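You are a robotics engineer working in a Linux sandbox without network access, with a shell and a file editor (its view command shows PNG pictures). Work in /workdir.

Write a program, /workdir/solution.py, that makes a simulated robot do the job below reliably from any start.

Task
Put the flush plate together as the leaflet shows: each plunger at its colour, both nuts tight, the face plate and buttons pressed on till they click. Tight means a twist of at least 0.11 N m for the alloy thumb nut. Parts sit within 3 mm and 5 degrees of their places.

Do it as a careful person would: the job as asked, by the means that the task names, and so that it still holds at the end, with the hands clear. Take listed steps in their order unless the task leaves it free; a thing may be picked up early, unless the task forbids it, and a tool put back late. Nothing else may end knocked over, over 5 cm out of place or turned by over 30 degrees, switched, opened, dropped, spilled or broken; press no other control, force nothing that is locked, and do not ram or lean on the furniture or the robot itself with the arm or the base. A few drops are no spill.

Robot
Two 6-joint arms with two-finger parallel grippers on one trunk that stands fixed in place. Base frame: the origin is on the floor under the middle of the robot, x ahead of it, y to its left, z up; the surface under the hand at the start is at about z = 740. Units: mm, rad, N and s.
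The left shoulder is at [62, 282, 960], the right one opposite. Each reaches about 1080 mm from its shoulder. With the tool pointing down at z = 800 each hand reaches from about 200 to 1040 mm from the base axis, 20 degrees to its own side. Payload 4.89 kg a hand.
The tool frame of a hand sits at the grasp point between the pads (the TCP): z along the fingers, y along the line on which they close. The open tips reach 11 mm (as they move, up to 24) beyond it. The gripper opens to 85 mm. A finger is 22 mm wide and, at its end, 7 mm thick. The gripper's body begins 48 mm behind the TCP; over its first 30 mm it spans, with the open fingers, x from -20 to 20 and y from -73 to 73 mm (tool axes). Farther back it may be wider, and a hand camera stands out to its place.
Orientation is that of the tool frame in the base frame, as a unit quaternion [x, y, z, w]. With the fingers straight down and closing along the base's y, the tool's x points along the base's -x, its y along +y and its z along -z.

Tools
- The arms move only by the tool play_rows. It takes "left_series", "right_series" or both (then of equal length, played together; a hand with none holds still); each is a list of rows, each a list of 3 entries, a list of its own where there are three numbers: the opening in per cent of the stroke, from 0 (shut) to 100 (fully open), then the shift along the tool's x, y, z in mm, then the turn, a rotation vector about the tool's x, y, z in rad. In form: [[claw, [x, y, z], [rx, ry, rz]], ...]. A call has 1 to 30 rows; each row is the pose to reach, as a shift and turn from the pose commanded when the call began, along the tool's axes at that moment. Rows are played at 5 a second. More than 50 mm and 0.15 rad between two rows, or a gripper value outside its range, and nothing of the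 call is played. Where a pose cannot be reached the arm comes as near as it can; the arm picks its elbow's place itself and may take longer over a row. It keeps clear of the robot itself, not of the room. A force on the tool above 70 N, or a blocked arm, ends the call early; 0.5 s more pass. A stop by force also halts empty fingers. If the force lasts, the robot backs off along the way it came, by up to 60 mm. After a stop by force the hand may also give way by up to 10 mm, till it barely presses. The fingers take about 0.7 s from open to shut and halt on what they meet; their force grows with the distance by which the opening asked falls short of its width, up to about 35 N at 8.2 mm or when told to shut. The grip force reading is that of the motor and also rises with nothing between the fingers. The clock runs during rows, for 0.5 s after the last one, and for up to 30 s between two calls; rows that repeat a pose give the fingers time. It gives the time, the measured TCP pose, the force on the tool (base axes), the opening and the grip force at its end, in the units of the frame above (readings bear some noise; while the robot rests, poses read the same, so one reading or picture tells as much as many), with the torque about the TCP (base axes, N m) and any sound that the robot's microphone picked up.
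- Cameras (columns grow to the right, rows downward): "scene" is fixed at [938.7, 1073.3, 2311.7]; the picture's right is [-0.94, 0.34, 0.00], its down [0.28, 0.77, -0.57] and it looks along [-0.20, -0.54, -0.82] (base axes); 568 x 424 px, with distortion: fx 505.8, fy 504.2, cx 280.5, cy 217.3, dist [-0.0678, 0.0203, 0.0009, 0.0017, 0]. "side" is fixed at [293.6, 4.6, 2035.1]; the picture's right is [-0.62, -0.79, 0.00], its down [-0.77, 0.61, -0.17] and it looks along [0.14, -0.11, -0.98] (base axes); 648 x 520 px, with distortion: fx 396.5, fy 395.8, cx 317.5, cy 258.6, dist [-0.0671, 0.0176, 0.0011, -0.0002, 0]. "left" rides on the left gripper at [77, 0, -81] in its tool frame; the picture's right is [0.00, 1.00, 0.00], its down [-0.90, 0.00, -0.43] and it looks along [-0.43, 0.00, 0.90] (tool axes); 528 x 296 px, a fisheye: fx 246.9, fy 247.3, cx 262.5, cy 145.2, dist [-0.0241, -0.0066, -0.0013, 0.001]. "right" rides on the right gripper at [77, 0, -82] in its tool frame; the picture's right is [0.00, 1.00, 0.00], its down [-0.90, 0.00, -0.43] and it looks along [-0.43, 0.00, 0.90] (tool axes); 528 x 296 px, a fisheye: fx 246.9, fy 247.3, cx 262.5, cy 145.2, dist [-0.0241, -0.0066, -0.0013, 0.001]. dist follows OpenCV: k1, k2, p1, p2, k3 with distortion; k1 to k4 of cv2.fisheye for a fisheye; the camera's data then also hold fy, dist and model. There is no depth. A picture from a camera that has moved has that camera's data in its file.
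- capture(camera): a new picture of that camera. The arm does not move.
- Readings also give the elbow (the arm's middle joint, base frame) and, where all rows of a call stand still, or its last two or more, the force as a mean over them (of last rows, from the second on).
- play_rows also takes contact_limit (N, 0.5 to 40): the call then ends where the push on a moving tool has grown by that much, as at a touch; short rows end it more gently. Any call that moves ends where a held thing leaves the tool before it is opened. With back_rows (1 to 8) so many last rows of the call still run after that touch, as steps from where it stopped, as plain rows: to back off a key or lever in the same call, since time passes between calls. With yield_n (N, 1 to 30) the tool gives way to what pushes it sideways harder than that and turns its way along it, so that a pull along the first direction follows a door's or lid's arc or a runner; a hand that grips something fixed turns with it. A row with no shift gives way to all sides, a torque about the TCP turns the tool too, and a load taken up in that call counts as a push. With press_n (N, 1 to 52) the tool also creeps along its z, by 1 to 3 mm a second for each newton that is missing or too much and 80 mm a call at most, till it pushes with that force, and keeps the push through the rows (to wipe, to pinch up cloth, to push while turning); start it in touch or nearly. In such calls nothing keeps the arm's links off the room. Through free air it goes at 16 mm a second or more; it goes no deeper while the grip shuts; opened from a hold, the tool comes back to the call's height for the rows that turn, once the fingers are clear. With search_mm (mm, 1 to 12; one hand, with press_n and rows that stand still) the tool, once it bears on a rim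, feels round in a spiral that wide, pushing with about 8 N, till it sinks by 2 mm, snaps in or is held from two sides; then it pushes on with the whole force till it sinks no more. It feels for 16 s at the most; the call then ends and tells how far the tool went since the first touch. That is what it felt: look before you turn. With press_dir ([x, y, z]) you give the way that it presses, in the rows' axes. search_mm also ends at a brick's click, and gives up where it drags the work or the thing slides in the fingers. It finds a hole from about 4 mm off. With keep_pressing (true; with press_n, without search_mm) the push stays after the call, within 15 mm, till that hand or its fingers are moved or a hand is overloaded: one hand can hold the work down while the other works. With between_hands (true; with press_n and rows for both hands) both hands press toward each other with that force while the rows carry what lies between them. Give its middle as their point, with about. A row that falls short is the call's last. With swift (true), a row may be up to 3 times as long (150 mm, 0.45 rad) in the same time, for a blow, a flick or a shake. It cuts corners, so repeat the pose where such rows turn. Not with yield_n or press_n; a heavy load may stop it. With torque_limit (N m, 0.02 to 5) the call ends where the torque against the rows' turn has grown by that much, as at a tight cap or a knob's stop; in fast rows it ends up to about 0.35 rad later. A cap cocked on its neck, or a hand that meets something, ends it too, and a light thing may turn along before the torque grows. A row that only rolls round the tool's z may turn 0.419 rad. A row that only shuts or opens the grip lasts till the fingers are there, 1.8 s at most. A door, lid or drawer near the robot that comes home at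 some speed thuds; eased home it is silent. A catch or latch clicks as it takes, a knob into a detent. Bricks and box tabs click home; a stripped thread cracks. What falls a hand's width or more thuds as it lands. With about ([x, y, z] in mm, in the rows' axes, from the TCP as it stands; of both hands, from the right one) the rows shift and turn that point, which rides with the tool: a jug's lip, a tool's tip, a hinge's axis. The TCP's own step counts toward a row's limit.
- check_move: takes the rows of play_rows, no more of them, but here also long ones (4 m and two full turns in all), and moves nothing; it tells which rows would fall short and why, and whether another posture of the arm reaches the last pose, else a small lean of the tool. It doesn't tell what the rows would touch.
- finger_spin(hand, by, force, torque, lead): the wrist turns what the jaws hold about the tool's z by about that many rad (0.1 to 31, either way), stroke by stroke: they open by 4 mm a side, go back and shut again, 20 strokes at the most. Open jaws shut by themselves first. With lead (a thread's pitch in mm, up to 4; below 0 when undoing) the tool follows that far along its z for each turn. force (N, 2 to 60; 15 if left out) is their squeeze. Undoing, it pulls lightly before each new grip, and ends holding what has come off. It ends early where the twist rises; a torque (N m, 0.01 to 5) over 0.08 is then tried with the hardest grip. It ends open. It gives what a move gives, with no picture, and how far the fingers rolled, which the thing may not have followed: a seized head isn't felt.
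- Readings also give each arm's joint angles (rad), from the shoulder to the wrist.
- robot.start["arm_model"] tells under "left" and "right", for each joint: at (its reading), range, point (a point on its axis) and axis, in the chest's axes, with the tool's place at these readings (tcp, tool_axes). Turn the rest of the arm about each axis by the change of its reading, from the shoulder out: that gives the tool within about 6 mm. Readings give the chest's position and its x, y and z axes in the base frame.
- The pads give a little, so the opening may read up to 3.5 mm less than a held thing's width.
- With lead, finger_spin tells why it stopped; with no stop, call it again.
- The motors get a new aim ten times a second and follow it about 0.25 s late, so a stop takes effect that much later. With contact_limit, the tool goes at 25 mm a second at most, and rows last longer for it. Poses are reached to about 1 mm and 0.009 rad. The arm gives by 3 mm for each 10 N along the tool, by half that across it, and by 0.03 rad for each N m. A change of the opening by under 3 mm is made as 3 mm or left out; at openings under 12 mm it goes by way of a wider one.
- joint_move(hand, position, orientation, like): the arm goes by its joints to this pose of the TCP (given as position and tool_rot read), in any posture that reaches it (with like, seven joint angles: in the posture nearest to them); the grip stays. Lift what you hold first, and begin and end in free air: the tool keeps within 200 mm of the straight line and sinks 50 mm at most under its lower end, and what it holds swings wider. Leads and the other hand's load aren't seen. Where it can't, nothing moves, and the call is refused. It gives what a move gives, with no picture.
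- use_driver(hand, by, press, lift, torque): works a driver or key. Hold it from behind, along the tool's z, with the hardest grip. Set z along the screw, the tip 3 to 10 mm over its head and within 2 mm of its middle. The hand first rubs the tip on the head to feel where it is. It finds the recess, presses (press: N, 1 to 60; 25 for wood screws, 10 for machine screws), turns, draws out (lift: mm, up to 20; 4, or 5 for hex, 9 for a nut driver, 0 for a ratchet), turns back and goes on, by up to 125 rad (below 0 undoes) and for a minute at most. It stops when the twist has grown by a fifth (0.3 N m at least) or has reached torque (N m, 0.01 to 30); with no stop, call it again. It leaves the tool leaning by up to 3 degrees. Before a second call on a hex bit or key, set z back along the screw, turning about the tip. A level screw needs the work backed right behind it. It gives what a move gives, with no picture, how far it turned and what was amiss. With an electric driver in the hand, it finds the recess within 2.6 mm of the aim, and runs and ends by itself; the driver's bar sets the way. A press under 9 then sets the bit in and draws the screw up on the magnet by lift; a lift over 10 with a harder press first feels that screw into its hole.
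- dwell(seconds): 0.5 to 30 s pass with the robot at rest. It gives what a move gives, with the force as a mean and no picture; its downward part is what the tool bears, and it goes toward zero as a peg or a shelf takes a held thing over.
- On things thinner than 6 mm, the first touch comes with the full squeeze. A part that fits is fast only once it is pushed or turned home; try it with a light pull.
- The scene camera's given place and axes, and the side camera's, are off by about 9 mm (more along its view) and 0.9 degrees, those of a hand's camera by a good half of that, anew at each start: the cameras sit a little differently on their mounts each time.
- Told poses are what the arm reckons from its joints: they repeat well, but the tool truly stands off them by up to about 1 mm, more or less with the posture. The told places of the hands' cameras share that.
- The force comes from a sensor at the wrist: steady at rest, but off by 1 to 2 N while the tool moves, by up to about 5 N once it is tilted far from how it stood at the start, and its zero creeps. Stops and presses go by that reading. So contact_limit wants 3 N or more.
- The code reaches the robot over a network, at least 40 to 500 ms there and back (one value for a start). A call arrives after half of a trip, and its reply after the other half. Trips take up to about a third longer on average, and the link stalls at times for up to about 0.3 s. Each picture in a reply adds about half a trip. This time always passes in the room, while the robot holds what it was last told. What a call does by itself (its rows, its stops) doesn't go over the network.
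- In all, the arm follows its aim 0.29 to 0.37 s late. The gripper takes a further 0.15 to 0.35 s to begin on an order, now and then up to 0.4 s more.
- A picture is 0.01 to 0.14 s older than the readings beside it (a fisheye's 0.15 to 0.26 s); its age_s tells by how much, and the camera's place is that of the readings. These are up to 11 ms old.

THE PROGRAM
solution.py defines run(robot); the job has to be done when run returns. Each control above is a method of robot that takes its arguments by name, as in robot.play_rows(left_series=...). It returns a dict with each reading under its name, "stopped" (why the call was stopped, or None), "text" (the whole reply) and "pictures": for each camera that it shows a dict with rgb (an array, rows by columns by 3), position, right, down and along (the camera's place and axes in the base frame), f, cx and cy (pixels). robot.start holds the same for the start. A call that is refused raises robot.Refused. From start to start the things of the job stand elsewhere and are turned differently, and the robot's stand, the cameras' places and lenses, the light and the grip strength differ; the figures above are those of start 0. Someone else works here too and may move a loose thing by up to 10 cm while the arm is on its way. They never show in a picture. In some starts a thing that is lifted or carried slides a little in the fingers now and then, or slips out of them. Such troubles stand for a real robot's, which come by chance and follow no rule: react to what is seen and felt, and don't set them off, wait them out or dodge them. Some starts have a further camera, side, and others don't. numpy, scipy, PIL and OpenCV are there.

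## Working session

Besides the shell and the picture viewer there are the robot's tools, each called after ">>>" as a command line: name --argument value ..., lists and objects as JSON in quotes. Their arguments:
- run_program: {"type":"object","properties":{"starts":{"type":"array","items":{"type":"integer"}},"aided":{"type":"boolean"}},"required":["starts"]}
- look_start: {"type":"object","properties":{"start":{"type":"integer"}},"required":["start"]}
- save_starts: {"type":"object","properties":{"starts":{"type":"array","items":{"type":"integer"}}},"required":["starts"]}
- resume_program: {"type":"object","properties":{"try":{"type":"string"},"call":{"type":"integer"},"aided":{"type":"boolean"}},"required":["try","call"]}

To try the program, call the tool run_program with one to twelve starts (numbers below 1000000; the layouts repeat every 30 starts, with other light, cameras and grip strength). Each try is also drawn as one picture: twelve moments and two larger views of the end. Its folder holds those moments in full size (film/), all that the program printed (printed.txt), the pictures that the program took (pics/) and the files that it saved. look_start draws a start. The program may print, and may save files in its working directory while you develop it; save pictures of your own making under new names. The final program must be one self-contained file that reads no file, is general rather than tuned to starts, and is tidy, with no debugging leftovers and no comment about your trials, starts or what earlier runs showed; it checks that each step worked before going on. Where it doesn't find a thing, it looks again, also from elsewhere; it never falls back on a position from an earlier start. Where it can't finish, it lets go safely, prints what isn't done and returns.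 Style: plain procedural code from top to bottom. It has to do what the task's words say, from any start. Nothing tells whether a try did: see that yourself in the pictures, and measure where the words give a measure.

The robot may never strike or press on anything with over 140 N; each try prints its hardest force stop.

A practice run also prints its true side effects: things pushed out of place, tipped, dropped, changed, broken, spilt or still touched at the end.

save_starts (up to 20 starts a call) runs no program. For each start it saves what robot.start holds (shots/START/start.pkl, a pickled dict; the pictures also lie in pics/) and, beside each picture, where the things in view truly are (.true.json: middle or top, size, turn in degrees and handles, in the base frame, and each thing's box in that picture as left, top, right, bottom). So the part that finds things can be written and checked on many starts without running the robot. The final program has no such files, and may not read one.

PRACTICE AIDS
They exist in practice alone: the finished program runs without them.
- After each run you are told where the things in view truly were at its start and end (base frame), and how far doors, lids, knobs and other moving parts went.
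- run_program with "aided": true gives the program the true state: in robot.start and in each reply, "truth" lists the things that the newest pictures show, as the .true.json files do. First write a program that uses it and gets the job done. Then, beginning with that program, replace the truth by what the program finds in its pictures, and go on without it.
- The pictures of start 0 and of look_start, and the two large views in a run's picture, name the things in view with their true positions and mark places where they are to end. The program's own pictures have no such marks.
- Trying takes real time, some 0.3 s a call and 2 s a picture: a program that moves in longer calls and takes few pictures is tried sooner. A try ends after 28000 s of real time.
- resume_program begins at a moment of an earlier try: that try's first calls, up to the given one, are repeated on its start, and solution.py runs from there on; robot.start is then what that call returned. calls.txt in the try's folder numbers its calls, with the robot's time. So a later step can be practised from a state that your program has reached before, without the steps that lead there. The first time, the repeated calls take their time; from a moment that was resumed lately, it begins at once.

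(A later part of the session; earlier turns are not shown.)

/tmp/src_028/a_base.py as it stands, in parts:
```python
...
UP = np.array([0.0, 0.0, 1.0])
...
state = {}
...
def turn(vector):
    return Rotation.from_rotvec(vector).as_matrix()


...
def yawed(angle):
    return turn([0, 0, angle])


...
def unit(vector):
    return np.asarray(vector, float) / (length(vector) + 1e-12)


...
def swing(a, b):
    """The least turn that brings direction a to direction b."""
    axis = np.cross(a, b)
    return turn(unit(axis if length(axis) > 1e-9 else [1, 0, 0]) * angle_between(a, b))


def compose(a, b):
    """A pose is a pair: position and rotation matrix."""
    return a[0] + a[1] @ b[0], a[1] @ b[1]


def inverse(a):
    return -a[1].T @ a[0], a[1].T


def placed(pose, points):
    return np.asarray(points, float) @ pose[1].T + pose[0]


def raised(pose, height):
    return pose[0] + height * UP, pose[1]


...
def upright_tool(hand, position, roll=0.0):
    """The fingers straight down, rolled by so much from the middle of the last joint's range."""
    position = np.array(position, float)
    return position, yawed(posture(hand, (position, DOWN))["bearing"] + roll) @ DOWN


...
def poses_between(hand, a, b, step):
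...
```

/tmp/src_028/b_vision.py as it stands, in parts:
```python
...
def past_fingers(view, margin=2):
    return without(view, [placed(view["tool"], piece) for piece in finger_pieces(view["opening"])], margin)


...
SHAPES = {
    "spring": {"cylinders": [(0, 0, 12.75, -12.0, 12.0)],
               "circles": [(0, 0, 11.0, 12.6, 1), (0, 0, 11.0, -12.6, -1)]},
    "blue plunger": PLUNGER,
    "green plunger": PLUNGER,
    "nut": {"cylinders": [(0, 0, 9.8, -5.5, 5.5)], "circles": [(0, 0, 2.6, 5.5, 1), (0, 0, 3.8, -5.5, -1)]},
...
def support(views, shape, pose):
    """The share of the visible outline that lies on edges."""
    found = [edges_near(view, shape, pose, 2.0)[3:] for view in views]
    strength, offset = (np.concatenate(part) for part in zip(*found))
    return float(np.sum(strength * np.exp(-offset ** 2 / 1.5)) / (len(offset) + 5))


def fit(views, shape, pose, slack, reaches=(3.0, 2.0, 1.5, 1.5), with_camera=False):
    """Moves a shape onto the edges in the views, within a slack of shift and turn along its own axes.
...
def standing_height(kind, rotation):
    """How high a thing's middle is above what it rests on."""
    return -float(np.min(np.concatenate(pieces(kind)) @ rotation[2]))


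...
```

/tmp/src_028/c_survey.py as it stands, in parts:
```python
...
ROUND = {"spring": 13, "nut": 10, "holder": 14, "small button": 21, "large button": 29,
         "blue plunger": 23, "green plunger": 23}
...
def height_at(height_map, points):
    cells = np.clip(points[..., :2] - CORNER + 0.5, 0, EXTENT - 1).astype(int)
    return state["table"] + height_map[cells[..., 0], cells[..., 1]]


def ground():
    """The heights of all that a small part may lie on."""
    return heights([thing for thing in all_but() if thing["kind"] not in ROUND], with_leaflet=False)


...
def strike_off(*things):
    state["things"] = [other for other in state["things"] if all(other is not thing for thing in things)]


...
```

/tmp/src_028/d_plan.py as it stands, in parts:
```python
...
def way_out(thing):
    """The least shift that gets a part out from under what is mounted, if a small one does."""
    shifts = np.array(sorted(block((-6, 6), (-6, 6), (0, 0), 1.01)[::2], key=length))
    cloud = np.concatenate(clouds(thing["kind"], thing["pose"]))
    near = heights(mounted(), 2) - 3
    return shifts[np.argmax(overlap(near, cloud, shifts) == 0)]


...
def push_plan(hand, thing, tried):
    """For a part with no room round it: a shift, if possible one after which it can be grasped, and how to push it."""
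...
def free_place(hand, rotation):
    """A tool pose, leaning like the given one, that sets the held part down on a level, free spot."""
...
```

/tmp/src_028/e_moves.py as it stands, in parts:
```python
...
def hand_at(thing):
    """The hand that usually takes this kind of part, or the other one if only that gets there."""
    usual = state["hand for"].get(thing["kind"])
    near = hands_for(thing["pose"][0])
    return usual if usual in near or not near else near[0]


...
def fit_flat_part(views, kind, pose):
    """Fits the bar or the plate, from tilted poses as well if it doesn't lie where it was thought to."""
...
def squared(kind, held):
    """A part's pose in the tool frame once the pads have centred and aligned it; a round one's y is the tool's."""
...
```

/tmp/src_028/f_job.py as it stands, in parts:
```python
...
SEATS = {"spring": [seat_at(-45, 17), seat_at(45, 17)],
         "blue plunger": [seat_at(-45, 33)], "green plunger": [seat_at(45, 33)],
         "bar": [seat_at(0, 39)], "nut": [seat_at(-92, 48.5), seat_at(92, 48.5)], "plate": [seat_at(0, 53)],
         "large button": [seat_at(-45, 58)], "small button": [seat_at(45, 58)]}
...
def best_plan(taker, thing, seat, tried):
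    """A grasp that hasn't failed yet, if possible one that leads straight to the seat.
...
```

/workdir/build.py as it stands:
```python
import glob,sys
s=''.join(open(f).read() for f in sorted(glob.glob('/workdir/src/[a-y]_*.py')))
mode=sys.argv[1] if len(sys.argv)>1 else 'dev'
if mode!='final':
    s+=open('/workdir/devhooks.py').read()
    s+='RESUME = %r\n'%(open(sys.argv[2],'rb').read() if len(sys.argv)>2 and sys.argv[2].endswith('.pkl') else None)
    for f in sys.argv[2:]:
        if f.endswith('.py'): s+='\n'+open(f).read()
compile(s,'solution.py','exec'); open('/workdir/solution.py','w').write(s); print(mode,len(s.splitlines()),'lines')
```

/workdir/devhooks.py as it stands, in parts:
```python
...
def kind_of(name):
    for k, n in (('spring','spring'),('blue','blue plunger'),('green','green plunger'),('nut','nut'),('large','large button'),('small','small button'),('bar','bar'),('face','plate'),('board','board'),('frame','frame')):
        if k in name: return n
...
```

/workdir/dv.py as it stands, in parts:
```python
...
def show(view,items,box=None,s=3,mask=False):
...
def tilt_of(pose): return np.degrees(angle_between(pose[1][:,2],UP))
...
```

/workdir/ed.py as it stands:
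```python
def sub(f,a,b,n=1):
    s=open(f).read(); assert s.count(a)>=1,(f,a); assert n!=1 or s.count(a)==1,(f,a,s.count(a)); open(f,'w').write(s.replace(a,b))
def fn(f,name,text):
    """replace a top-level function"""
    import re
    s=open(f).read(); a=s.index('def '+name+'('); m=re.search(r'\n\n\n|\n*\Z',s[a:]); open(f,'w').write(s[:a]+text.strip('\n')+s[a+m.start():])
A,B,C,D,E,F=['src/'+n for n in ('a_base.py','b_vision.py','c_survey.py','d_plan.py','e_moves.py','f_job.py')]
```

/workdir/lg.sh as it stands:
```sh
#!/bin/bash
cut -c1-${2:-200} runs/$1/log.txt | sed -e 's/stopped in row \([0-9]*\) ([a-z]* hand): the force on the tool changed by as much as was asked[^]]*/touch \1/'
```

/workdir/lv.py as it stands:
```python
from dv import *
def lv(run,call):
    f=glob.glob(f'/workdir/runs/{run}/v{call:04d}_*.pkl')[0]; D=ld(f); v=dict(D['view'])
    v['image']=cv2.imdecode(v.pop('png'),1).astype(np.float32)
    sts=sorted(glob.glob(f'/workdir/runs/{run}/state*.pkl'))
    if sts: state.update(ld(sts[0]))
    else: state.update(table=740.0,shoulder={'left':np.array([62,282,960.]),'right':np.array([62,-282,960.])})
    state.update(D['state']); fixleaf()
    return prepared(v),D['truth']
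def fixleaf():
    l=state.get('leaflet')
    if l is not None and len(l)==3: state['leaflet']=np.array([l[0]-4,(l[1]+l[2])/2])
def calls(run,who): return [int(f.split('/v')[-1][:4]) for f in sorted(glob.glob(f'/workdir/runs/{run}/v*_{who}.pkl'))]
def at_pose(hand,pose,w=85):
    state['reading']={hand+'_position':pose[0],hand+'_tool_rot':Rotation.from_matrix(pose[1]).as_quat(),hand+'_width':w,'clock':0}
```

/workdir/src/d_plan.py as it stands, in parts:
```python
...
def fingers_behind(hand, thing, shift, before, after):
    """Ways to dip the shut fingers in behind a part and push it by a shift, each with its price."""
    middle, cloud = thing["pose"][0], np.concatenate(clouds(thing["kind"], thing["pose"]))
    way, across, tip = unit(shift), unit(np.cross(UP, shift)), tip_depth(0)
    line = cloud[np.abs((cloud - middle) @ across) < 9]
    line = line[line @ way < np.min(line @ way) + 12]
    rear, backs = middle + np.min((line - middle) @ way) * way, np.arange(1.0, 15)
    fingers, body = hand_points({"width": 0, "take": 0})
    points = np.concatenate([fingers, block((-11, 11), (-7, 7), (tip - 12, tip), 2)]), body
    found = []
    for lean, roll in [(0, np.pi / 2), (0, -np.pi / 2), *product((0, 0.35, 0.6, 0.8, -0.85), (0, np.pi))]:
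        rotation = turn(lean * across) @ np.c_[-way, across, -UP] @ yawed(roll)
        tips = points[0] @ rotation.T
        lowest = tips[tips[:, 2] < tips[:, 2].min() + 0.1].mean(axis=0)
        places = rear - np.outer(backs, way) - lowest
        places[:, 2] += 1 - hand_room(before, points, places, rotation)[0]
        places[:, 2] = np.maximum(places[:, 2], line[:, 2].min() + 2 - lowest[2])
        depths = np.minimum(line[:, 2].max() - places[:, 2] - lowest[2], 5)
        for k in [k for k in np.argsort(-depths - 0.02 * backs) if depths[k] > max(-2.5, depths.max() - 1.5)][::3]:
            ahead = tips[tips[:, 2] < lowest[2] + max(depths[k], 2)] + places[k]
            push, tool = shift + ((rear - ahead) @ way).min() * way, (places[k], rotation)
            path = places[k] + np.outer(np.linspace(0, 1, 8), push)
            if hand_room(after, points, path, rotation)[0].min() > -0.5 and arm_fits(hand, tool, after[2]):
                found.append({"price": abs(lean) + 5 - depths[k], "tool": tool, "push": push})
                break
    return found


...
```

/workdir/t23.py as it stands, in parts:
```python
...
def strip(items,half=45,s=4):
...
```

```bash
cd /workdir && python3 - <<'E'
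from ed import *
sub(D,"""    line = cloud[np.abs((cloud - middle) @ across) < 9]
""","""    aside = np.abs((cloud - middle) @ across)
    line = cloud[aside < max(9, aside.min() + 3)]
""")
E
cat dv.py; cat devhooks.py | head -120; ls runs/028_start284 | grep -c pkl; ls runs/028_start284/v06[5-9]* | head -40
```

```text
import glob,pickle,time,sys
from vw import *
for f in sorted(glob.glob('/workdir/src/[a-y]_*.py')): exec(compile(open(f).read(),f,'exec'))
np.set_printoptions(precision=2,suppress=True,linewidth=200)
def load(s):
    D=ld(glob.glob(f'/workdir/runs/*_start{s}/data.pkl')[-1])
    for k,v in D.items():
        if isinstance(v,list) and k!='truth':
            D[k]=[prepared({**x,'image':x['image'].astype(np.float32)}) for x in v]
    state.update(table=740.0,mount=dict(D['mount']),shoulder={'left':np.array([60,420,960.]),'right':np.array([60,-420,960.])})
    return D
def tpose(t,dz=0): return np.array(t['centre'],float)+[0,0,dz],yawed(np.radians(t['yaw']))
def show(view,items,box=None,s=3,mask=False):
    im=np.clip(view['image'][...,::-1],0,255).astype(np.uint8).copy()
    if mask: im[view['clear']==0]=im[view['clear']==0]//2+np.array([0,0,90],np.uint8)
    if box is None: box=(0,0,528,296)
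    elif np.isscalar(box):
        c=np.clip(pixels(view,items[0][1][0]),box,[528-box,296-box]).astype(int); box=(c[0]-box,c[1]-box,c[0]+box,c[1]+box)
    im=crop(im,box,s)
    for shape,pose in items:
        for p in drawn(view,shape,pose)[1]:
            q=(p-box[:2]+0.5)*s-0.5
            cv2.circle(im,(int(q[0]*16),int(q[1]*16)),12,(255,0,255),-1,cv2.LINE_AA,4)
    return im
def calibrated(s):
    D=load(s); t=D['truth'][0]
    for h in SIDE:
        pose=tpose(t,-27); V=D['cal_'+h]
        for reaches in ((14,12,9,6),(4,3),(2,1.5,1.5)):
            pose=fit([past_fingers(v,8 if reaches[0]>10 else 2) for v in V],SHAPES['frame'],pose,[10,10,3,0,0,0.05],reaches,calibrate=True)
        D['frame_'+h]=pose
    return D
def kind_of(name):
    for k,n in (('spring','spring'),('blue','blue plunger'),('green','green plunger'),('nut','nut'),('large','large button'),('small','small button'),('bar','bar'),('face','plate'),('board','board'),('frame','frame')):
        if k in name: return n
def tilt_of(pose): return np.degrees(angle_between(pose[1][:,2],UP))
import truth as TR
def start_views(s):
    st=TR.start(s); out={}
    class Rb: start=st
    begin(Rb)
    for h in SIDE:
        p=st['pictures'][h]
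        out[h]=prepared({"hand":h,"image":p["rgb"].astype(np.float32),"told":camera_axes(p),"tool":measured(h),"opening":85,"dist":np.array(p["dist"]),"focal":np.array([p["f"],p["fy"]]),"middle":np.array([p["cx"],p["cy"]])})
    return out


# ================================================================ development logging
import pickle, sys, time, traceback, copy
np.set_printoptions(precision=1, suppress=True, linewidth=200)
DEV = {"truth": [], "n": 0, "depth": 0, "log": None, "calls": 0, "notes": []}
def LOG(*a):
    DEV["log"].write(f"{state['reading']['clock']:7.1f} c{DEV['calls']:<4}" + "  " * DEV["depth"] + " ".join(str(x) for x in a) + "\n"); DEV["log"].flush()
def kind_of(name):
    for k, n in (('spring','spring'),('blue','blue plunger'),('green','green plunger'),('nut','nut'),('large','large button'),('small','small button'),('bar','bar'),('face','plate'),('board','board'),('frame','frame')):
        if k in name: return n
def near_truth(kind, p):
    T = [t for t in DEV["truth"] if kind_of(t["name"]) == kind]
    if not T: return ""
    t = min(T, key=lambda t: length(p - t["centre"]))
    return f"[est-true {np.round(p - t['centre'], 1)} tilt {t['tilt']} yaw {t['yaw']:.0f}]"
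def P(pose):
    return f"{np.round(pose[0],1)} tilt {np.degrees(tilt(pose)):.1f} yaw {np.degrees(np.arctan2(pose[1][1,0],pose[1][0,0])):.1f}"
def TH(t): return f"{t['kind']} {P(t['pose'])} { {k: round(v, 2) for k, v in t['likeness'].items()} } {near_truth(t['kind'], t['pose'][0])}"
class Spy:
    def __init__(s, r): s.r = r; s.start = r.start; s.Refused = r.Refused
    def __getattr__(s, name):
        def call(**kw):
            reply = getattr(s.r, name)(**kw); DEV["calls"] += 1
            if reply.get("truth"): DEV["truth"] = reply["truth"]
            extra = [l for l in reply["text"].split("\n") if not l.startswith(("left_", "right_", "chest", "clock", "left joints", "right joints", "taken"))]
            if extra: LOG("~", name, [e[:110] for e in extra], {k: v for k, v in kw.items() if "series" not in k})
            return reply
        return call
def hook(name, before=None, after=None, keep=False):
    f = globals()[name]
    def g(*a, **k):
        if keep:
            pickle.dump({x: y for x, y in state.items() if x not in ("robot", "reading")}, open(f"state{DEV['calls']:04d}.pkl", "wb"))
        m = before(*a, **k) if before else None
        if before: LOG(">", name, m); DEV["depth"] += 1
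        t0 = time.process_time()
        try: r = f(*a, **k)
        except Exception:
            if keep: print(traceback.format_exc()[-1200:])
            raise
        finally:
            if before: DEV["depth"] -= 1
        if after:
            m = after(r, *a, **k)
            if m is not None: LOG("<", name, m, f"cpu {time.process_time() - t0:.0f}" if time.process_time() - t0 > 5 else "")
        return r
    globals()[name] = g
_look = look
def look(hand):
    v = _look(hand); DEV["n"] += 1
    who = sys._getframe(1).f_code.co_name
    DEV["view"] = f"v{DEV['calls']:04d}_{who}.pkl"
    pickle.dump({"view": {**{k: x for k, x in v.items() if k not in ("clear", "image")}, "png": cv2.imencode(".jpg", v["image"].astype(np.uint8), [1, 98, cv2.IMWRITE_JPEG_SAMPLING_FACTOR, cv2.IMWRITE_JPEG_SAMPLING_FACTOR_444])[1]},
                 "truth": DEV["truth"], "state": {k: state.get(k) for k in ("mount", "frame", "held", "mounted", "things", "leaflet")}}, open(DEV["view"], "wb"))
    return v
_support = support
def support(*a):
    DEV["support"] = _support(*a); return DEV["support"]
_fit = fit
def fit(views, shape, pose, *a, **k):
    r = _fit(views, shape, pose, *a, **k); DEV["fit"] = (pose, r); return r
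def FIT():
    d = compose(inverse(DEV["fit"][0]), DEV["fit"][1])
    return f"support {DEV['support']:.2f} shift {np.round(d[0], 2).tolist()} turn {np.round(np.degrees(turn_vector(d[1])), 2).tolist()}"
def bad(r, name):
    if not r: DEV["notes"].append(name)
    return r
def frame_text():
    f = state["frame"]; return f"{P(f)} {near_truth('frame', f[0] + 27 * UP)}"
def stock(r, *a):
    for t in state["things"]: LOG("    ", TH(t))
    return f"leaflet {state['leaflet']}"
def lowered(r, hand, goal, *a, **k):
    d = compose(inverse(goal), measured(hand))
    return f"gap {r:.1f} off {np.round((measured(hand)[0] - goal[0])[:2], 2).tolist()} turn {np.round(np.degrees(turn_vector(d[1])), 2).tolist()} F {state['reading'][hand + '_ft_force']} w {width(hand)}"
def plan_text(r, *a):
    return f"{len(r)} " + (f"price {r[0]['price']:.2f} lean {np.degrees(np.arcsin(r[0]['tool'][1][2,0])):.0f} end {np.degrees(np.arcsin(r[0]['ending'][2,0])):.0f} width {r[0]['grasp']['width']} take {r[0]['grasp']['take']}" if r else "")
def held_text(view):
    h = state["held"]; return near_truth(h["kind"], compose(view["tool"], h["pose"])[0])
hook("install", lambda k, s: (k, s[0]), lambda r, *a: r, keep=True)
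hook("calibrate", None, lambda r, h: f"{h} {r} support {DEV['support']:.2f} {frame_text()} mount {np.round(state['mount'][h][0], 1)} {np.round(np.degrees(turn_vector(state['mount'][h][1])), 2).tolist()}")
hook("take_stock", None, stock)
hook("survey", lambda *a: DEV["notes"].append("survey"), None)
hook("comb_table", lambda v, k: DEV["notes"].append("COMB " + k), lambda r, v, k: [TH(t) for t in state["things"] if k in t["likeness"]])
hook("inspect", None, lambda r, t, w: TH(t))
hook("fix_frame", None, lambda r, *a: f"{bad(r, 'fix_frame')} {FIT()} {frame_text()}")
hook("best_plan", None, lambda r, *a: plan_text([r]) + f" direct {r.get('direct')}" if r else f"{bad(r, 'no plan')}")
hook("pick", lambda h, t, p: (h, t["kind"], DEV["calls"]), lambda r, h, t, p: f"{bad(r, 'pick')} w {width(h)} {FIT()}")
hook("lower", None, lowered)
hook("travel", None, lambda r, h, g, *a: None if r else f"FAILED {bad(r, 'travel')} {h} goal {P(g)} at {P(measured(h))}")
hook("seen_in_hand", None, lambda r, v: f"{bad(r is not None, 'slid')} {FIT()} {held_text(v)} {DEV['view']}")
hook("push_plan", None, lambda r, *a: (DEV["notes"].append("push" if r else "NO PUSH"), r and (round(r["price"], 1), r["shift"], P(r["tool"]), r["push"]))[1])
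hook("is_caught", lambda *a: DEV["notes"].append("CAUGHT?"), lambda r, *a: r)
hook("make_room", lambda *a: "", lambda r, *a: r)
hook("way_out", None, lambda r, t: r if r.any() else None)
hook("finish_nut", lambda h, s, g: g, lambda r, *a: r)
hook("insert", lambda h, s: "", lambda r, *a: bad(r, "insert"))
hook("set_down", lambda *a: DEV["notes"].append("set_down " + state["held"]["kind"]), lambda r, *a: "")
hook("tighten", lambda *a: "", lambda r, *a: bad(r, "tighten"))
hook("press_home", lambda *a: "", lambda r, *a: bad(r, "press"))
hook("came_to_its_seat", lambda *a: "", lambda r, *a: (DEV["notes"].append("SEATED") if r else None, r)[1])
hook("lose", None, lambda r, h, k: (DEV["notes"].append("lost " + k), k)[1])
hook("seen_on_seat", None, lambda r, v, k, s: f"{bad(r, 'NOT SEEN ' + k)} {k} {FIT()}")
hook("search_near", lambda k, p: DEV["notes"].append("SEARCH"), lambda r, *a: TH(state["things"][-1]))
hook("like_underside", None, lambda r, *a: f"{r:.2f}")
hook("draw_frame_closer", lambda: frame_text(), lambda r: frame_text())
_run = run
def run(robot):
    DEV["log"] = open("log.txt", "w")
    try:
        if RESUME:
            saved = pickle.loads(RESUMES[min(RESUMES, key=lambda c: abs(c - robot.start["clock"]))])
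            state.update({"lost": {}, **saved}, robot=Spy(robot), reading=robot.start)
            l = state["leaflet"]
            if len(l) == 3: state["leaflet"] = np.array([l[0] - 4, (l[1] + l[2]) / 2])
            if isinstance(state["lost"], set): state["lost"] = {}
            steps = [(kind, seat) for kind, seats in SEATS.items() for seat in seats][len(state["mounted"]):][:MOUNTS]
            while steps and install(*steps[0]): state["mounted"].append(steps.pop(0))
            for hand in SIDE: park(hand)
291
runs/028_start284/v0650_views_from_above.pkl
runs/028_start284/v0652_views_from_above.pkl
runs/028_start284/v0654_views_from_above.pkl
runs/028_start284/v0656_close_views.pkl
runs/028_start284/v0658_close_views.pkl
runs/028_start284/v0660_close_views.pkl
runs/028_start284/v0663_views_from_above.pkl
runs/028_start284/v0665_views_from_above.pkl
runs/028_start284/v0667_views_from_above.pkl
runs/028_start284/v0669_views_from_above.pkl
runs/028_start284/v0672_views_from_above.pkl
runs/028_start284/v0674_views_from_above.pkl
runs/028_start284/v0676_views_from_above.pkl
runs/028_start284/v0678_views_from_above.pkl
runs/028_start284/v0680_close_views.pkl
runs/028_start284/v0682_close_views.pkl
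runs/028_start284/v0684_close_views.pkl
runs/028_start284/v0687_views_from_above.pkl
runs/028_start284/v0689_views_from_above.pkl
runs/028_start284/v0691_views_from_above.pkl
runs/028_start284/v0693_views_from_above.pkl
runs/028_start284/v0696_views_from_above.pkl
runs/028_start284/v0698_views_from_above.pkl
```

```bash
cd /workdir && cat > t50.py <<'E'
from lv import *
import time
run='028_start284'
cs=calls(run,'close_views'); cs=[c for c in cs if c>600]; print(cs)
ims=[]
for i in range(0,len(cs),3):
    V=[]
    for c in cs[i:i+3]:
        v,T=lv(run,c); V.append(past_fingers(v))
    th=[t for t in state['things'] if t['kind']=='plate'][0]
    t=[t for t in T if kind_of(t['name'])=='plate']
    t0=time.time()
    sure,pose=fit_flat_part(V,'plate',th['pose'])
    print(cs[i],th['pose'][0],'->',round(sure,2),pose[0],tilt_of(pose),[ (x['centre'],x['tilt'],x['yaw']) for x in t],time.time()-t0)
    if i==0:
        ims=[show(v,[(SHAPES['plate'],pose)],s=2) for v in V]
cv2.imwrite('v/a.png',np.vstack(ims))
E
python3 t50.py
```

```text
[601, 604, 607, 609, 611, 613, 616, 656, 658, 660, 680, 682, 684, 704, 706, 708, 728, 730, 732, 752, 754, 756, 776, 778, 780]
601 [ 721.61 -302.68  754.21] -> 0.83 [ 721.27 -303.32  755.19] 0.28296921645850703 [([721.0, -303.0, 755.0], 0, 93.0)] 0.06582951545715332
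609 [ 720.87 -303.1   754.96] -> 0.85 [ 720.71 -302.94  755.01] 0.16197819150597104 [([721.0, -303.0, 755.0], 0, 93.0)] 0.08756446838378906
616 [655.75 -89.53 756.9 ] -> 0.29 [651.9  -85.43 787.4 ] 11.073475051909163 [([652.0, -93.0, 788.0], 15, 94.0)] 1.4892261028289795
660 [650.88 -90.64 756.87] -> 0.31 [650.79 -84.77 788.28] 11.507450527393555 [([652.0, -93.0, 788.0], 15, 94.0)] 1.6796135902404785
684 [648.01 -85.36 791.44] -> 0.32 [650.85 -84.92 788.2 ] 11.36337681570064 [([652.0, -93.0, 788.0], 15, 94.0)] 1.6432862281799316
708 [654.76 -89.85 757.56] -> 0.32 [650.77 -85.06 787.19] 10.943623253147813 [([652.0, -93.0, 788.0], 15, 94.0)] 1.7001512050628662
732 [650.94 -90.6  756.43] -> 0.48 [651.59 -93.17 788.06] 14.727734944453172 [([652.0, -93.0, 788.0], 15, 94.0)] 1.7142877578735352
756 [648.11 -85.61 791.68] -> 0.32 [650.76 -85.02 788.68] 11.31418317127974 [([652.0, -93.0, 788.0], 15, 94.0)] 1.7307770252227783
780 [648.11 -85.61 791.68] -> 0.44 [650.41 -83.95 785.97] 11.097075691954478 [([652.0, -93.0, 788.0], 15, 94.0)] 0.5409841537475586
```

```bash
cd /workdir && sed -i 's/if c>600\]/if c>650]/' t50.py && python3 t50.py
```

```text
[656, 658, 660, 680, 682, 684, 704, 706, 708, 728, 730, 732, 752, 754, 756, 776, 778, 780]
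656 [655.75 -89.53 756.9 ] -> 0.3 [650.66 -84.82 788.25] 11.59687495299627 [([652.0, -93.0, 788.0], 15, 94.0)] 1.6845059394836426
680 [650.88 -90.64 756.87] -> 0.31 [650.79 -84.89 787.95] 11.411171122936997 [([652.0, -93.0, 788.0], 15, 94.0)] 1.6056005954742432
704 [648.01 -85.36 791.44] -> 0.39 [650.96 -85.   790.15] 14.734343709126234 [([652.0, -93.0, 788.0], 15, 94.0)] 2.406144380569458
728 [654.76 -89.85 757.56] -> 0.3 [650.82 -84.96 788.15] 11.428110821790856 [([652.0, -93.0, 788.0], 15, 94.0)] 2.179715633392334
752 [650.94 -90.6  756.43] -> 0.31 [650.8  -84.77 788.21] 11.458614700574953 [([652.0, -93.0, 788.0], 15, 94.0)] 1.5949702262878418
776 [648.11 -85.61 791.68] -> 0.39 [650.88 -85.13 790.23] 14.73610697810031 [([652.0, -93.0, 788.0], 15, 94.0)] 1.7132034301757812
```

View /workdir/v/a.png

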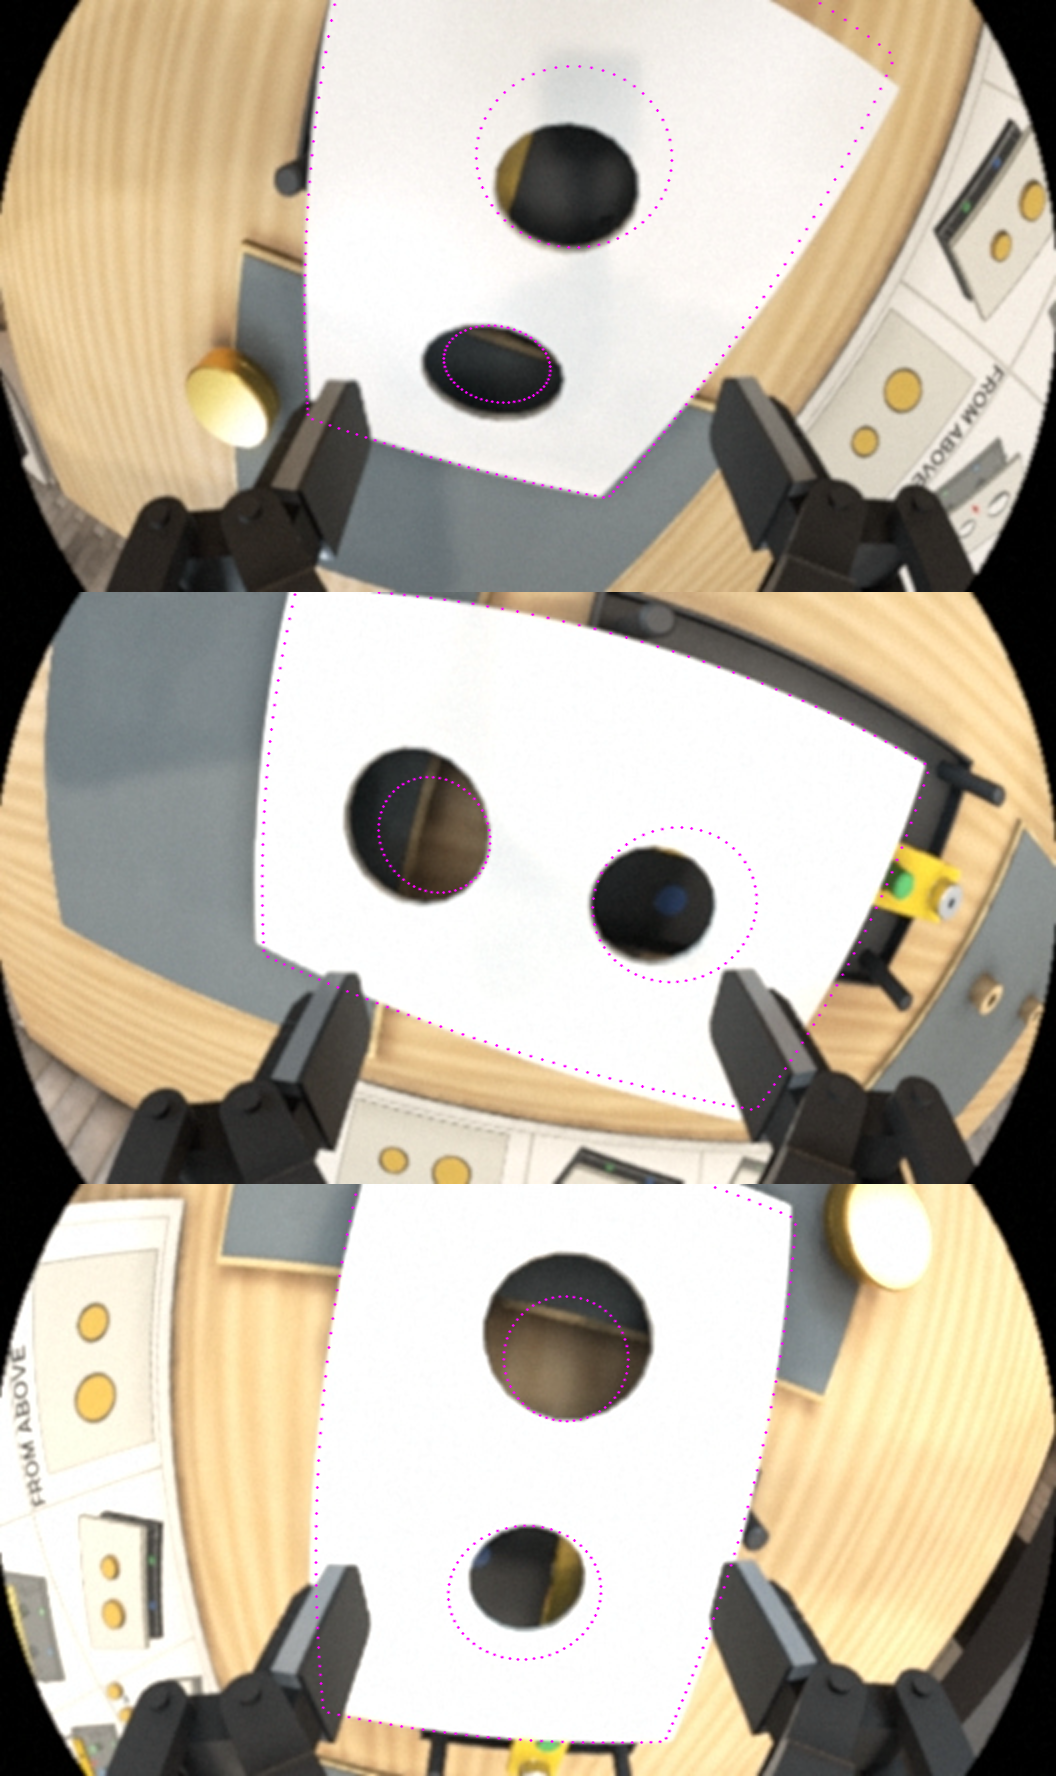

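```bash
cd /workdir && python3 - <<'E'
from ed import *
fn(E,'fit_flat_part','''
def fit_flat_part(views, kind, pose):
    """Fits the bar or the plate, from tilted poses and either way round if it doesn't lie as it was thought to."""
    wide = [9, 9, 9, 0.2, 0.1, 0.06]
    starts = [(raised(pose, lift), [4, 4, 4, 0.05, 0.05, 0.03], (8, 5)) for lift in (-3, 0, 3)]
    starts += [(compose(pose, (lift * UP, turn([roll, pitch, 0]) @ yawed(way))), wide, (16, 12, 8, 5))
               for lift, roll, pitch, way in product((0, -14, 14, 28), (0, -0.3, 0.3), (0, -0.2, 0.2), (0, np.pi))]
    starts += [(compose(pose, (np.array([0, aside, lift]), turn([roll, 0, 0]))), wide, (12, 8, 5))
               for roll, aside, lift in product((-0.7, 0.7, -1.2, 1.2), (0, -8, 8), (0, 10)) if kind == "bar"]
    found = []
    for start, slack, reaches in starts:
        if len(found) < 3 or max(sure for sure, _ in found) < 0.62:
            pose = fit(views, SHAPES[kind], start, slack, (*reaches, 3, 2, 1.5, 1.5))
            found.append((support(views, SHAPES[kind], pose), pose))
    return max(found, key=lambda entry: entry[0])
''')
E
python3 t50.py; cat inject.py
```

```text
[656, 658, 660, 680, 682, 684, 704, 706, 708, 728, 730, 732, 752, 754, 756, 776, 778, 780]
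656 [655.75 -89.53 756.9 ] -> 0.81 [651.52 -93.01 788.04] 14.71194542440365 [([652.0, -93.0, 788.0], 15, 94.0)] 0.3110365867614746
680 [650.88 -90.64 756.87] -> 0.8 [651.61 -93.13 787.93] 14.710030084456015 [([652.0, -93.0, 788.0], 15, 94.0)] 0.29546499252319336
704 [648.01 -85.36 791.44] -> 0.8 [651.68 -92.93 787.94] 14.688867880326889 [([652.0, -93.0, 788.0], 15, 94.0)] 0.2955024242401123
728 [654.76 -89.85 757.56] -> 0.8 [651.66 -93.14 788.1 ] 14.727906181489761 [([652.0, -93.0, 788.0], 15, 94.0)] 0.25160741806030273
752 [650.94 -90.6  756.43] -> 0.81 [651.56 -93.09 787.97] 14.72254452145784 [([652.0, -93.0, 788.0], 15, 94.0)] 0.22542691230773926
776 [648.11 -85.61 791.68] -> 0.81 [651.63 -93.08 788.09] 14.65627483353732 [([652.0, -93.0, 788.0], 15, 94.0)] 0.22144079208374023
_carry = carry
CH = {}
def chance(): return CH.setdefault("rng", np.random.default_rng(int(abs(state["frame"][0][0] * 1000)) % 100000))
def carry(hand, goal):
    rng = chance()
    kind = state["held"]["kind"]
    odds = {"bar": 0.4, "nut": 0.3, "plate": 0.4}.get(kind, 0.7 if kind in BUTTONS else 0.2)
    if sys._getframe(1).f_code.co_name == "insert" and CH.get("n", 0) < 2 + 2 * (kind in PRESSED) and kind not in CH and rng.random() < odds:
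        CH["n"] = CH.get("n", 0) + 1; CH[kind] = 1
        mode = rng.random()
        if mode < 0.25: there = raised(goal, 4), 
        else:
            back = (measured(hand)[0] - goal[0]) * [1, 1, 0]
            r = min(length(back), 5 + (200 if kind == "plate" else 110) * rng.random() ** 1.3)
            there = within_reach(hand, at_height((goal[0] + r * unit(back), goal[1]), state["table"] + CARRY)),
        there = there[0][0], turn(rng.normal(0, 0.04 if kind not in ROUND else 0.15, 3)) @ there[0][1]
        if kind in ROUND and mode > 0.55:
            lean = there[0] + 25 * UP, there[1] @ turn([0, -rng.uniform(0.5, 0.95), 0])
            if arm_fits(hand, lean, heights(all_but(), 12)): there = lean
        _carry(hand, there)
        if state["held"]:
            w = state["held"]["grasp"]["width"]; grip(hand, w + 7); grip(hand, 0)
            T = state["robot"].capture(camera=hand)
            LOG("INJECTED DROP", kind, "offset", np.round(there[0] - goal[0]), [(t["centre"], t["tilt"], np.round(placed(inverse(state["frame"]), t["centre"]))) for t in DEV["truth"] if kind_of(t["name"]) == kind])
            DEV["notes"].append("DROP")
        return holding(hand) and False
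    return _carry(hand, goal)
_locate = locate
def locate(kind):
    thing = _locate(kind)
    if thing and kind in BUTTONS + ["nut"] and "flip" + kind not in CH and tilt(thing["pose"]) < 0.01:
        CH["flip" + kind] = 1
        if chance().random() < (0.25 if kind == "nut" else 0.2):
            thing.update(pose=compose(thing["pose"], (np.zeros(3), DOWN)), known=True); LOG("INJECTED FLIP"); DEV["notes"].append("FLIP")
    return thing
_lower = lower
def lower(hand, goal, beyond, **k):
    gap = _lower(hand, goal, beyond, **k)
    if sys._getframe(1).f_code.co_name == "insert" and abs(gap) < 2.5:
        kind = state["held"]["kind"]
        if kind in ("nut", "large button", "bar") and "fake" + kind not in CH:
            CH["fake" + kind] = 1; LOG("FAKED GAP"); DEV["notes"].append("FAKE " + kind)
            if kind == "large button": _lower(hand, goal, 6, limit=18)
            return -3.0 if kind == "nut" else 3.6
    return gap
```

```bash
cd /workdir && cat flt.sh; grep -n "finger_spin" runs/028_start283/log.txt | cut -c1-330 | head -20
```

```text
#!/bin/bash
./lg.sh $1 400 | awk -v p="$2" '$0~p{f=1} f' | grep -v "^.\{13\} \{7,\}[a-z]" | grep -v "like_underside\|~ play_rows \['touch\|set_down\|> insert\|> pick\|take_stock" | sed 's/^ *[0-9.]* //; s/turn \[[^]]*\] //; s/  */ /g' | cut -c1-${5:-165} | sed -n "$3,$4p"
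214:  526.3 c275     ~ finger_spin ['fingers rolled: 1.745', 'strokes: 2', 'stopped: the grip shut on nothing'] {'hand': 'left', 'by': 31, 'force': 20, 'torque': 0.15, 'lead': 0.8}
329:  718.7 c380     ~ finger_spin ['fingers rolled: 17.453', 'strokes: 7'] {'hand': 'left', 'by': 31, 'force': 20, 'torque': 0.15, 'lead': 0.8}
330:  782.4 c382     ~ finger_spin ['stops so far: 1, the hardest at 70 N', 'stopped: the force on the tool passed its limit at 70 N (the readings are from after the stop); the commanded ', 'fingers rolled: 7.103', 'strokes: 4'] {'hand': 'left', 'by': 31, 'force': 20, 'torque': 0.15, 'lead': 0.8}
344:  840.6 c390       ~ finger_spin ['stops so far: 1, the hardest at 70 N', 'fingers rolled: 13.701', 'strokes: 7', 'stopped: the twist at the wrist rose to the torque asked for'] {'hand': 'left', 'by': 20, 'force': 20, 'torque': 0.15, 'lead': 0.1}
346:  901.4 c391         ~ finger_spin ['stops so far: 1, the hardest at 70 N', 'fingers rolled: 0.017', 'strokes: 2', 'stopped: the twist at the wrist rose to the torque asked for'] {'hand': 'left', 'by': 31, 'force': 20, 'torque': 0.15, 'lead': 0.8}
347:  913.6 c392         ~ finger_spin ['stops so far: 1, the hardest at 70 N', 'fingers rolled: 0.0', 'strokes: 2', 'stopped: the twist at the wrist rose to the torque asked for'] {'hand': 'left', 'by': 0.6, 'force': 20, 'torque': 0.2, 'lead': 0.8}
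348:  925.6 c393         ~ finger_spin ['stops so far: 1, the hardest at 70 N', 'fingers rolled: 0.0', 'strokes: 2', 'stopped: the twist at the wrist rose to the torque asked for'] {'hand': 'left', 'by': 0.6, 'force': 20, 'torque': 0.12, 'lead': 0.8}
585: 1337.1 c560     ~ finger_spin ['stops so far: 1, the hardest at 70 N', 'fingers rolled: 17.628', 'strokes: 7'] {'hand': 'left', 'by': 31, 'force': 20, 'torque': 0.15, 'lead': 0.8}
587: 1401.8 c562     ~ finger_spin ['stops so far: 1, the hardest at 70 N', 'fingers rolled: 15.708', 'strokes: 6'] {'hand': 'left', 'by': 31, 'force': 20, 'torque': 0.15, 'lead': 0.8}
589: 1465.0 c564     ~ finger_spin ['stops so far: 1, the hardest at 70 N', 'fingers rolled: 4.416', 'strokes: 4', 'stopped: the twist at the wrist rose to the torque asked for'] {'hand': 'left', 'by': 31, 'force': 20, 'torque': 0.15, 'lead': 0.8}
590: 1500.3 c565     ~ finger_spin ['stops so far: 1, the hardest at 70 N', 'fingers rolled: 0.0', 'strokes: 2', 'stopped: the twist at the wrist rose to the torque asked for'] {'hand': 'left', 'by': 0.6, 'force': 20, 'torque': 0.2, 'lead': 0.8}
591: 1512.6 c566     ~ finger_spin ['stops so far: 1, the hardest at 70 N', 'fingers rolled: 0.0', 'strokes: 2', 'stopped: the twist at the wrist rose to the torque asked for'] {'hand': 'left', 'by': 0.6, 'force': 20, 'torque': 0.12, 'lead': 0.8}
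```

```bash
cd /workdir && sed -n '318,345p' runs/028_start283/log.txt | cut -c1-220; sed -n '378,384p' runs/028_start283/calls.txt | cut -c1-250
```

```text
  711.8 c373     < lower gap 8.9 off [0.5, 0.01] turn [-0.26, 0.12, 0.09] F [-0.9, 0.3, 0.4] w 19.9 
  713.0 c375     < seen_in_hand True support 0.66 shift [0.0, -0.02, -0.04] turn [-0.0, -0.49, 0.0] [est-true [ 0.3 -0.4  0.5] tilt 0 yaw 149] v0375_insert.pkl 
  713.0 c375     < fix_frame True support 0.72 shift [0.12, -0.14, 0.0] turn [0.0, 0.0, -0.12] [602.8 146.5 740. ] tilt 0.0 yaw -54.1 [est-true [-0.2 -0.5  0. ] tilt 0 yaw -54] 
  713.0 c376     ~ play_rows ['stopped in row 6 (left hand): the force on the tool changed by as much as was asked; the commanded pose now li'] {'contact_limit': 4.0}
  715.0 c376     < lower gap 8.6 off [0.89, -0.53] turn [0.2, 0.01, -0.03] F [-0.9, 0.7, 1.0] w 19.9 
  716.1 c378     < seen_in_hand True support 0.66 shift [0.03, -0.02, -0.03] turn [-0.0, -0.6, -0.0] [est-true [0.2 0.4 0.2] tilt 0 yaw 149] v0378_insert.pkl 
  716.1 c378     < fix_frame True support 0.73 shift [-0.04, -0.04, 0.0] turn [0.0, 0.0, 0.03] [602.8 146.5 740. ] tilt 0.0 yaw -54.1 [est-true [-0.2 -0.5  0. ] tilt 0 yaw -54] 
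  716.1 c379     ~ play_rows ['stopped in row 9 (left hand): the force on the tool changed by as much as was asked; the commanded pose now li'] {'contact_limit': 4.0}
  718.7 c379     < lower gap 0.8 off [-0.05, 0.12] turn [-0.15, -0.54, -0.01] F [-0.8, 0.1, 0.3] w 19.9 
  718.7 c379   < insert True 
  718.7 c379   > tighten 
  718.7 c380     ~ finger_spin ['fingers rolled: 17.453', 'strokes: 7'] {'hand': 'left', 'by': 31, 'force': 20, 'torque': 0.15, 'lead': 0.8}
  782.4 c382     ~ finger_spin ['stops so far: 1, the hardest at 70 N', 'stopped: the force on the tool passed its limit at 70 N (the readings are from after the stop); the commanded ', 'fingers rolled: 7.103', 'strokes:
  824.4 c383     ~ play_rows ['stops so far: 1, the hardest at 70 N', 'stopped in row 3 (left hand): the held thing left the tool; the commanded pose is now the measured one'] {}
  825.4 c383   < tighten False 
  825.4 c383   < lose nut 
  825.4 c383   > came_to_its_seat 
  825.4 c384     ~ play_rows ['stops so far: 1, the hardest at 70 N'] {}
  827.0 c385     ~ play_rows ['stops so far: 1, the hardest at 70 N', 'stopped in row 24 (left hand): the force on the tool changed by as much as was asked; the commanded pose now l'] {'contact_limit': 4.0}
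  832.4 c385     < lower gap 1.4 off [-0.34, 0.12] turn [0.36, 0.04, 0.26] F [-0.6, 0.2, 1.0] w 0.0 
  832.4 c386     ~ play_rows ['stops so far: 1, the hardest at 70 N'] {}
  833.6 c386     > finish_nut 1.400000000000091
  833.6 c387       ~ play_rows ['stops so far: 1, the hardest at 70 N'] {}
  835.1 c388       ~ play_rows ['stops so far: 1, the hardest at 70 N'] {'contact_limit': 4.0}
  839.1 c388       < lower gap -0.5 off [0.46, 0.22] turn [-0.11, 0.02, -0.0] F [-0.7, 0.6, -0.1] w 34.8 
  839.1 c389       ~ play_rows ['stops so far: 1, the hardest at 70 N'] {}
  840.6 c390       ~ finger_spin ['stops so far: 1, the hardest at 70 N', 'fingers rolled: 13.701', 'strokes: 7', 'stopped: the twist at the wrist rose to the torque asked for'] {'hand': 'left', 'by': 20, 'force': 20, 't
  901.4 c390       > tighten 
378 716.2 s capture
379 718.7 s play_rows
380 781.5 s finger_spin
381 782.4 s play_rows
382 824.4 s finger_spin
383 825.4 s play_rows
384 827.0 s play_rows
```

```bash
cd /workdir && cat > t51.py <<'E'
from lv import *
import traceback,collections
rng=np.random.default_rng(int(sys.argv[1]))
runs=sorted(glob.glob('runs/02[78]_start*'))
errs=collections.Counter(); t00=time.time(); n=0; worst=0
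while time.time()-t00<500:
    r=rng.choice(runs); sts=sorted(glob.glob(r+'/state*.pkl')); state.clear(); state.update(ld(rng.choice(sts))); fixleaf()
    steps=[(k,s) for k,ss in SEATS.items() for s in ss]
    kind,seat=steps[len(state['mounted'])]
    if kind in ROUND:
        mode=rng.random()
        axis=unit(rng.normal(size=3)) if mode<0.4 else unit(np.r_[rng.normal(size=2),0]) if mode<0.8 else UP*rng.choice([1,-1])
        rot=swing(UP,axis)
    else: rot=yawed(rng.uniform(0,6.3))@turn(np.r_[rng.normal(0,0.15,2),0]*(rng.random()<0.6))
    p=placed(state['frame'],[rng.uniform(-160,160),rng.uniform(-120,120),0])
    fl=ground(); p[2]=height_at(fl,p)+standing_height(kind,rot)
    thing={'kind':kind,'pose':(p,rot),'likeness':{kind:0.8}}
    state['things'].append(thing)
    hand=hand_at(thing); at_pose(hand,upright_tool(hand,p+100*UP))
    t0=time.time()
    try:
        plan=best_plan(hand,thing,seat,[])
        if plan is None or rng.random()<0.5: push_plan(hand,thing,[])
        if plan:
            way_out(thing)
            state['held']={'kind':kind,'hand':hand,'grasp':plan['grasp'],'pose':squared(kind,compose(inverse(plan['tool']),thing['pose'])),'taken at':plan['tool']}
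            strike_off(thing); tool=free_place(hand,plan['ending'])
            poses_between(hand,plan['tool'],tool,48)
        errs[(kind,'ok',plan is not None)]+=1
    except Exception as e:
        errs[(kind,traceback.format_exc().splitlines()[-4].strip()[:100],str(e)[:60])]+=1
    worst=max(worst,time.time()-t0)
for k,v in sorted(errs.items(),key=str): print(k,v)
print('worst',worst)
E
(python3 t51.py 1 > o1.txt 2>&1 &) ; python3 t51.py 2 > o2.txt 2>&1; sleep 20; cat o1.txt o2.txt
```

```text
('bar', 'ok', False) 5
('bar', 'ok', True) 14
('blue plunger', 'ok', False) 3
('blue plunger', 'ok', True) 13
('green plunger', 'ok', False) 2
('green plunger', 'ok', True) 15
('large button', 'ok', False) 5
('large button', 'ok', True) 19
('nut', 'ok', False) 11
('nut', 'ok', True) 25
('plate', 'ok', False) 7
('plate', 'ok', True) 2
('small button', 'ok', False) 5
('small button', 'ok', True) 11
('spring', 'ok', False) 2
('spring', 'ok', True) 53
worst 10.039804697036743
('bar', 'ok', False) 1
('bar', 'ok', True) 16
('blue plunger', 'ok', False) 2
('blue plunger', 'ok', True) 17
('green plunger', 'ok', False) 2
('green plunger', 'ok', True) 9
('large button', 'ok', True) 20
('nut', 'ok', False) 12
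('nut', 'ok', True) 29
('plate', 'ok', False) 10
('plate', 'ok', True) 8
('small button', 'ok', False) 7
('small button', 'ok', True) 16
('spring', 'ok', False) 4
('spring', 'ok', True) 46
worst 10.906850337982178
```

```bash
cd /workdir && python3 build.py dev && cp -r src /tmp/src_029 && sed -n '120,160p' devhooks.py; df -h /workdir | tail -1
```

```text
dev 1870 lines
            for hand in SIDE: park(hand)
        else:
            _run(Spy(robot))
    except Exception:
        print(traceback.format_exc()[-1500:])
    print("clock", state["reading"]["clock"], "calls", DEV["calls"], "pictures", DEV["n"], "mounted", len(state["mounted"]), ",".join(n for n in DEV["notes"] if n not in ("insert", "survey")).replace("set_down", "sd").replace(" plunger", "").replace(" button", "")[:330])
/dev/vda        252G  7.4G   74G  10% /
```

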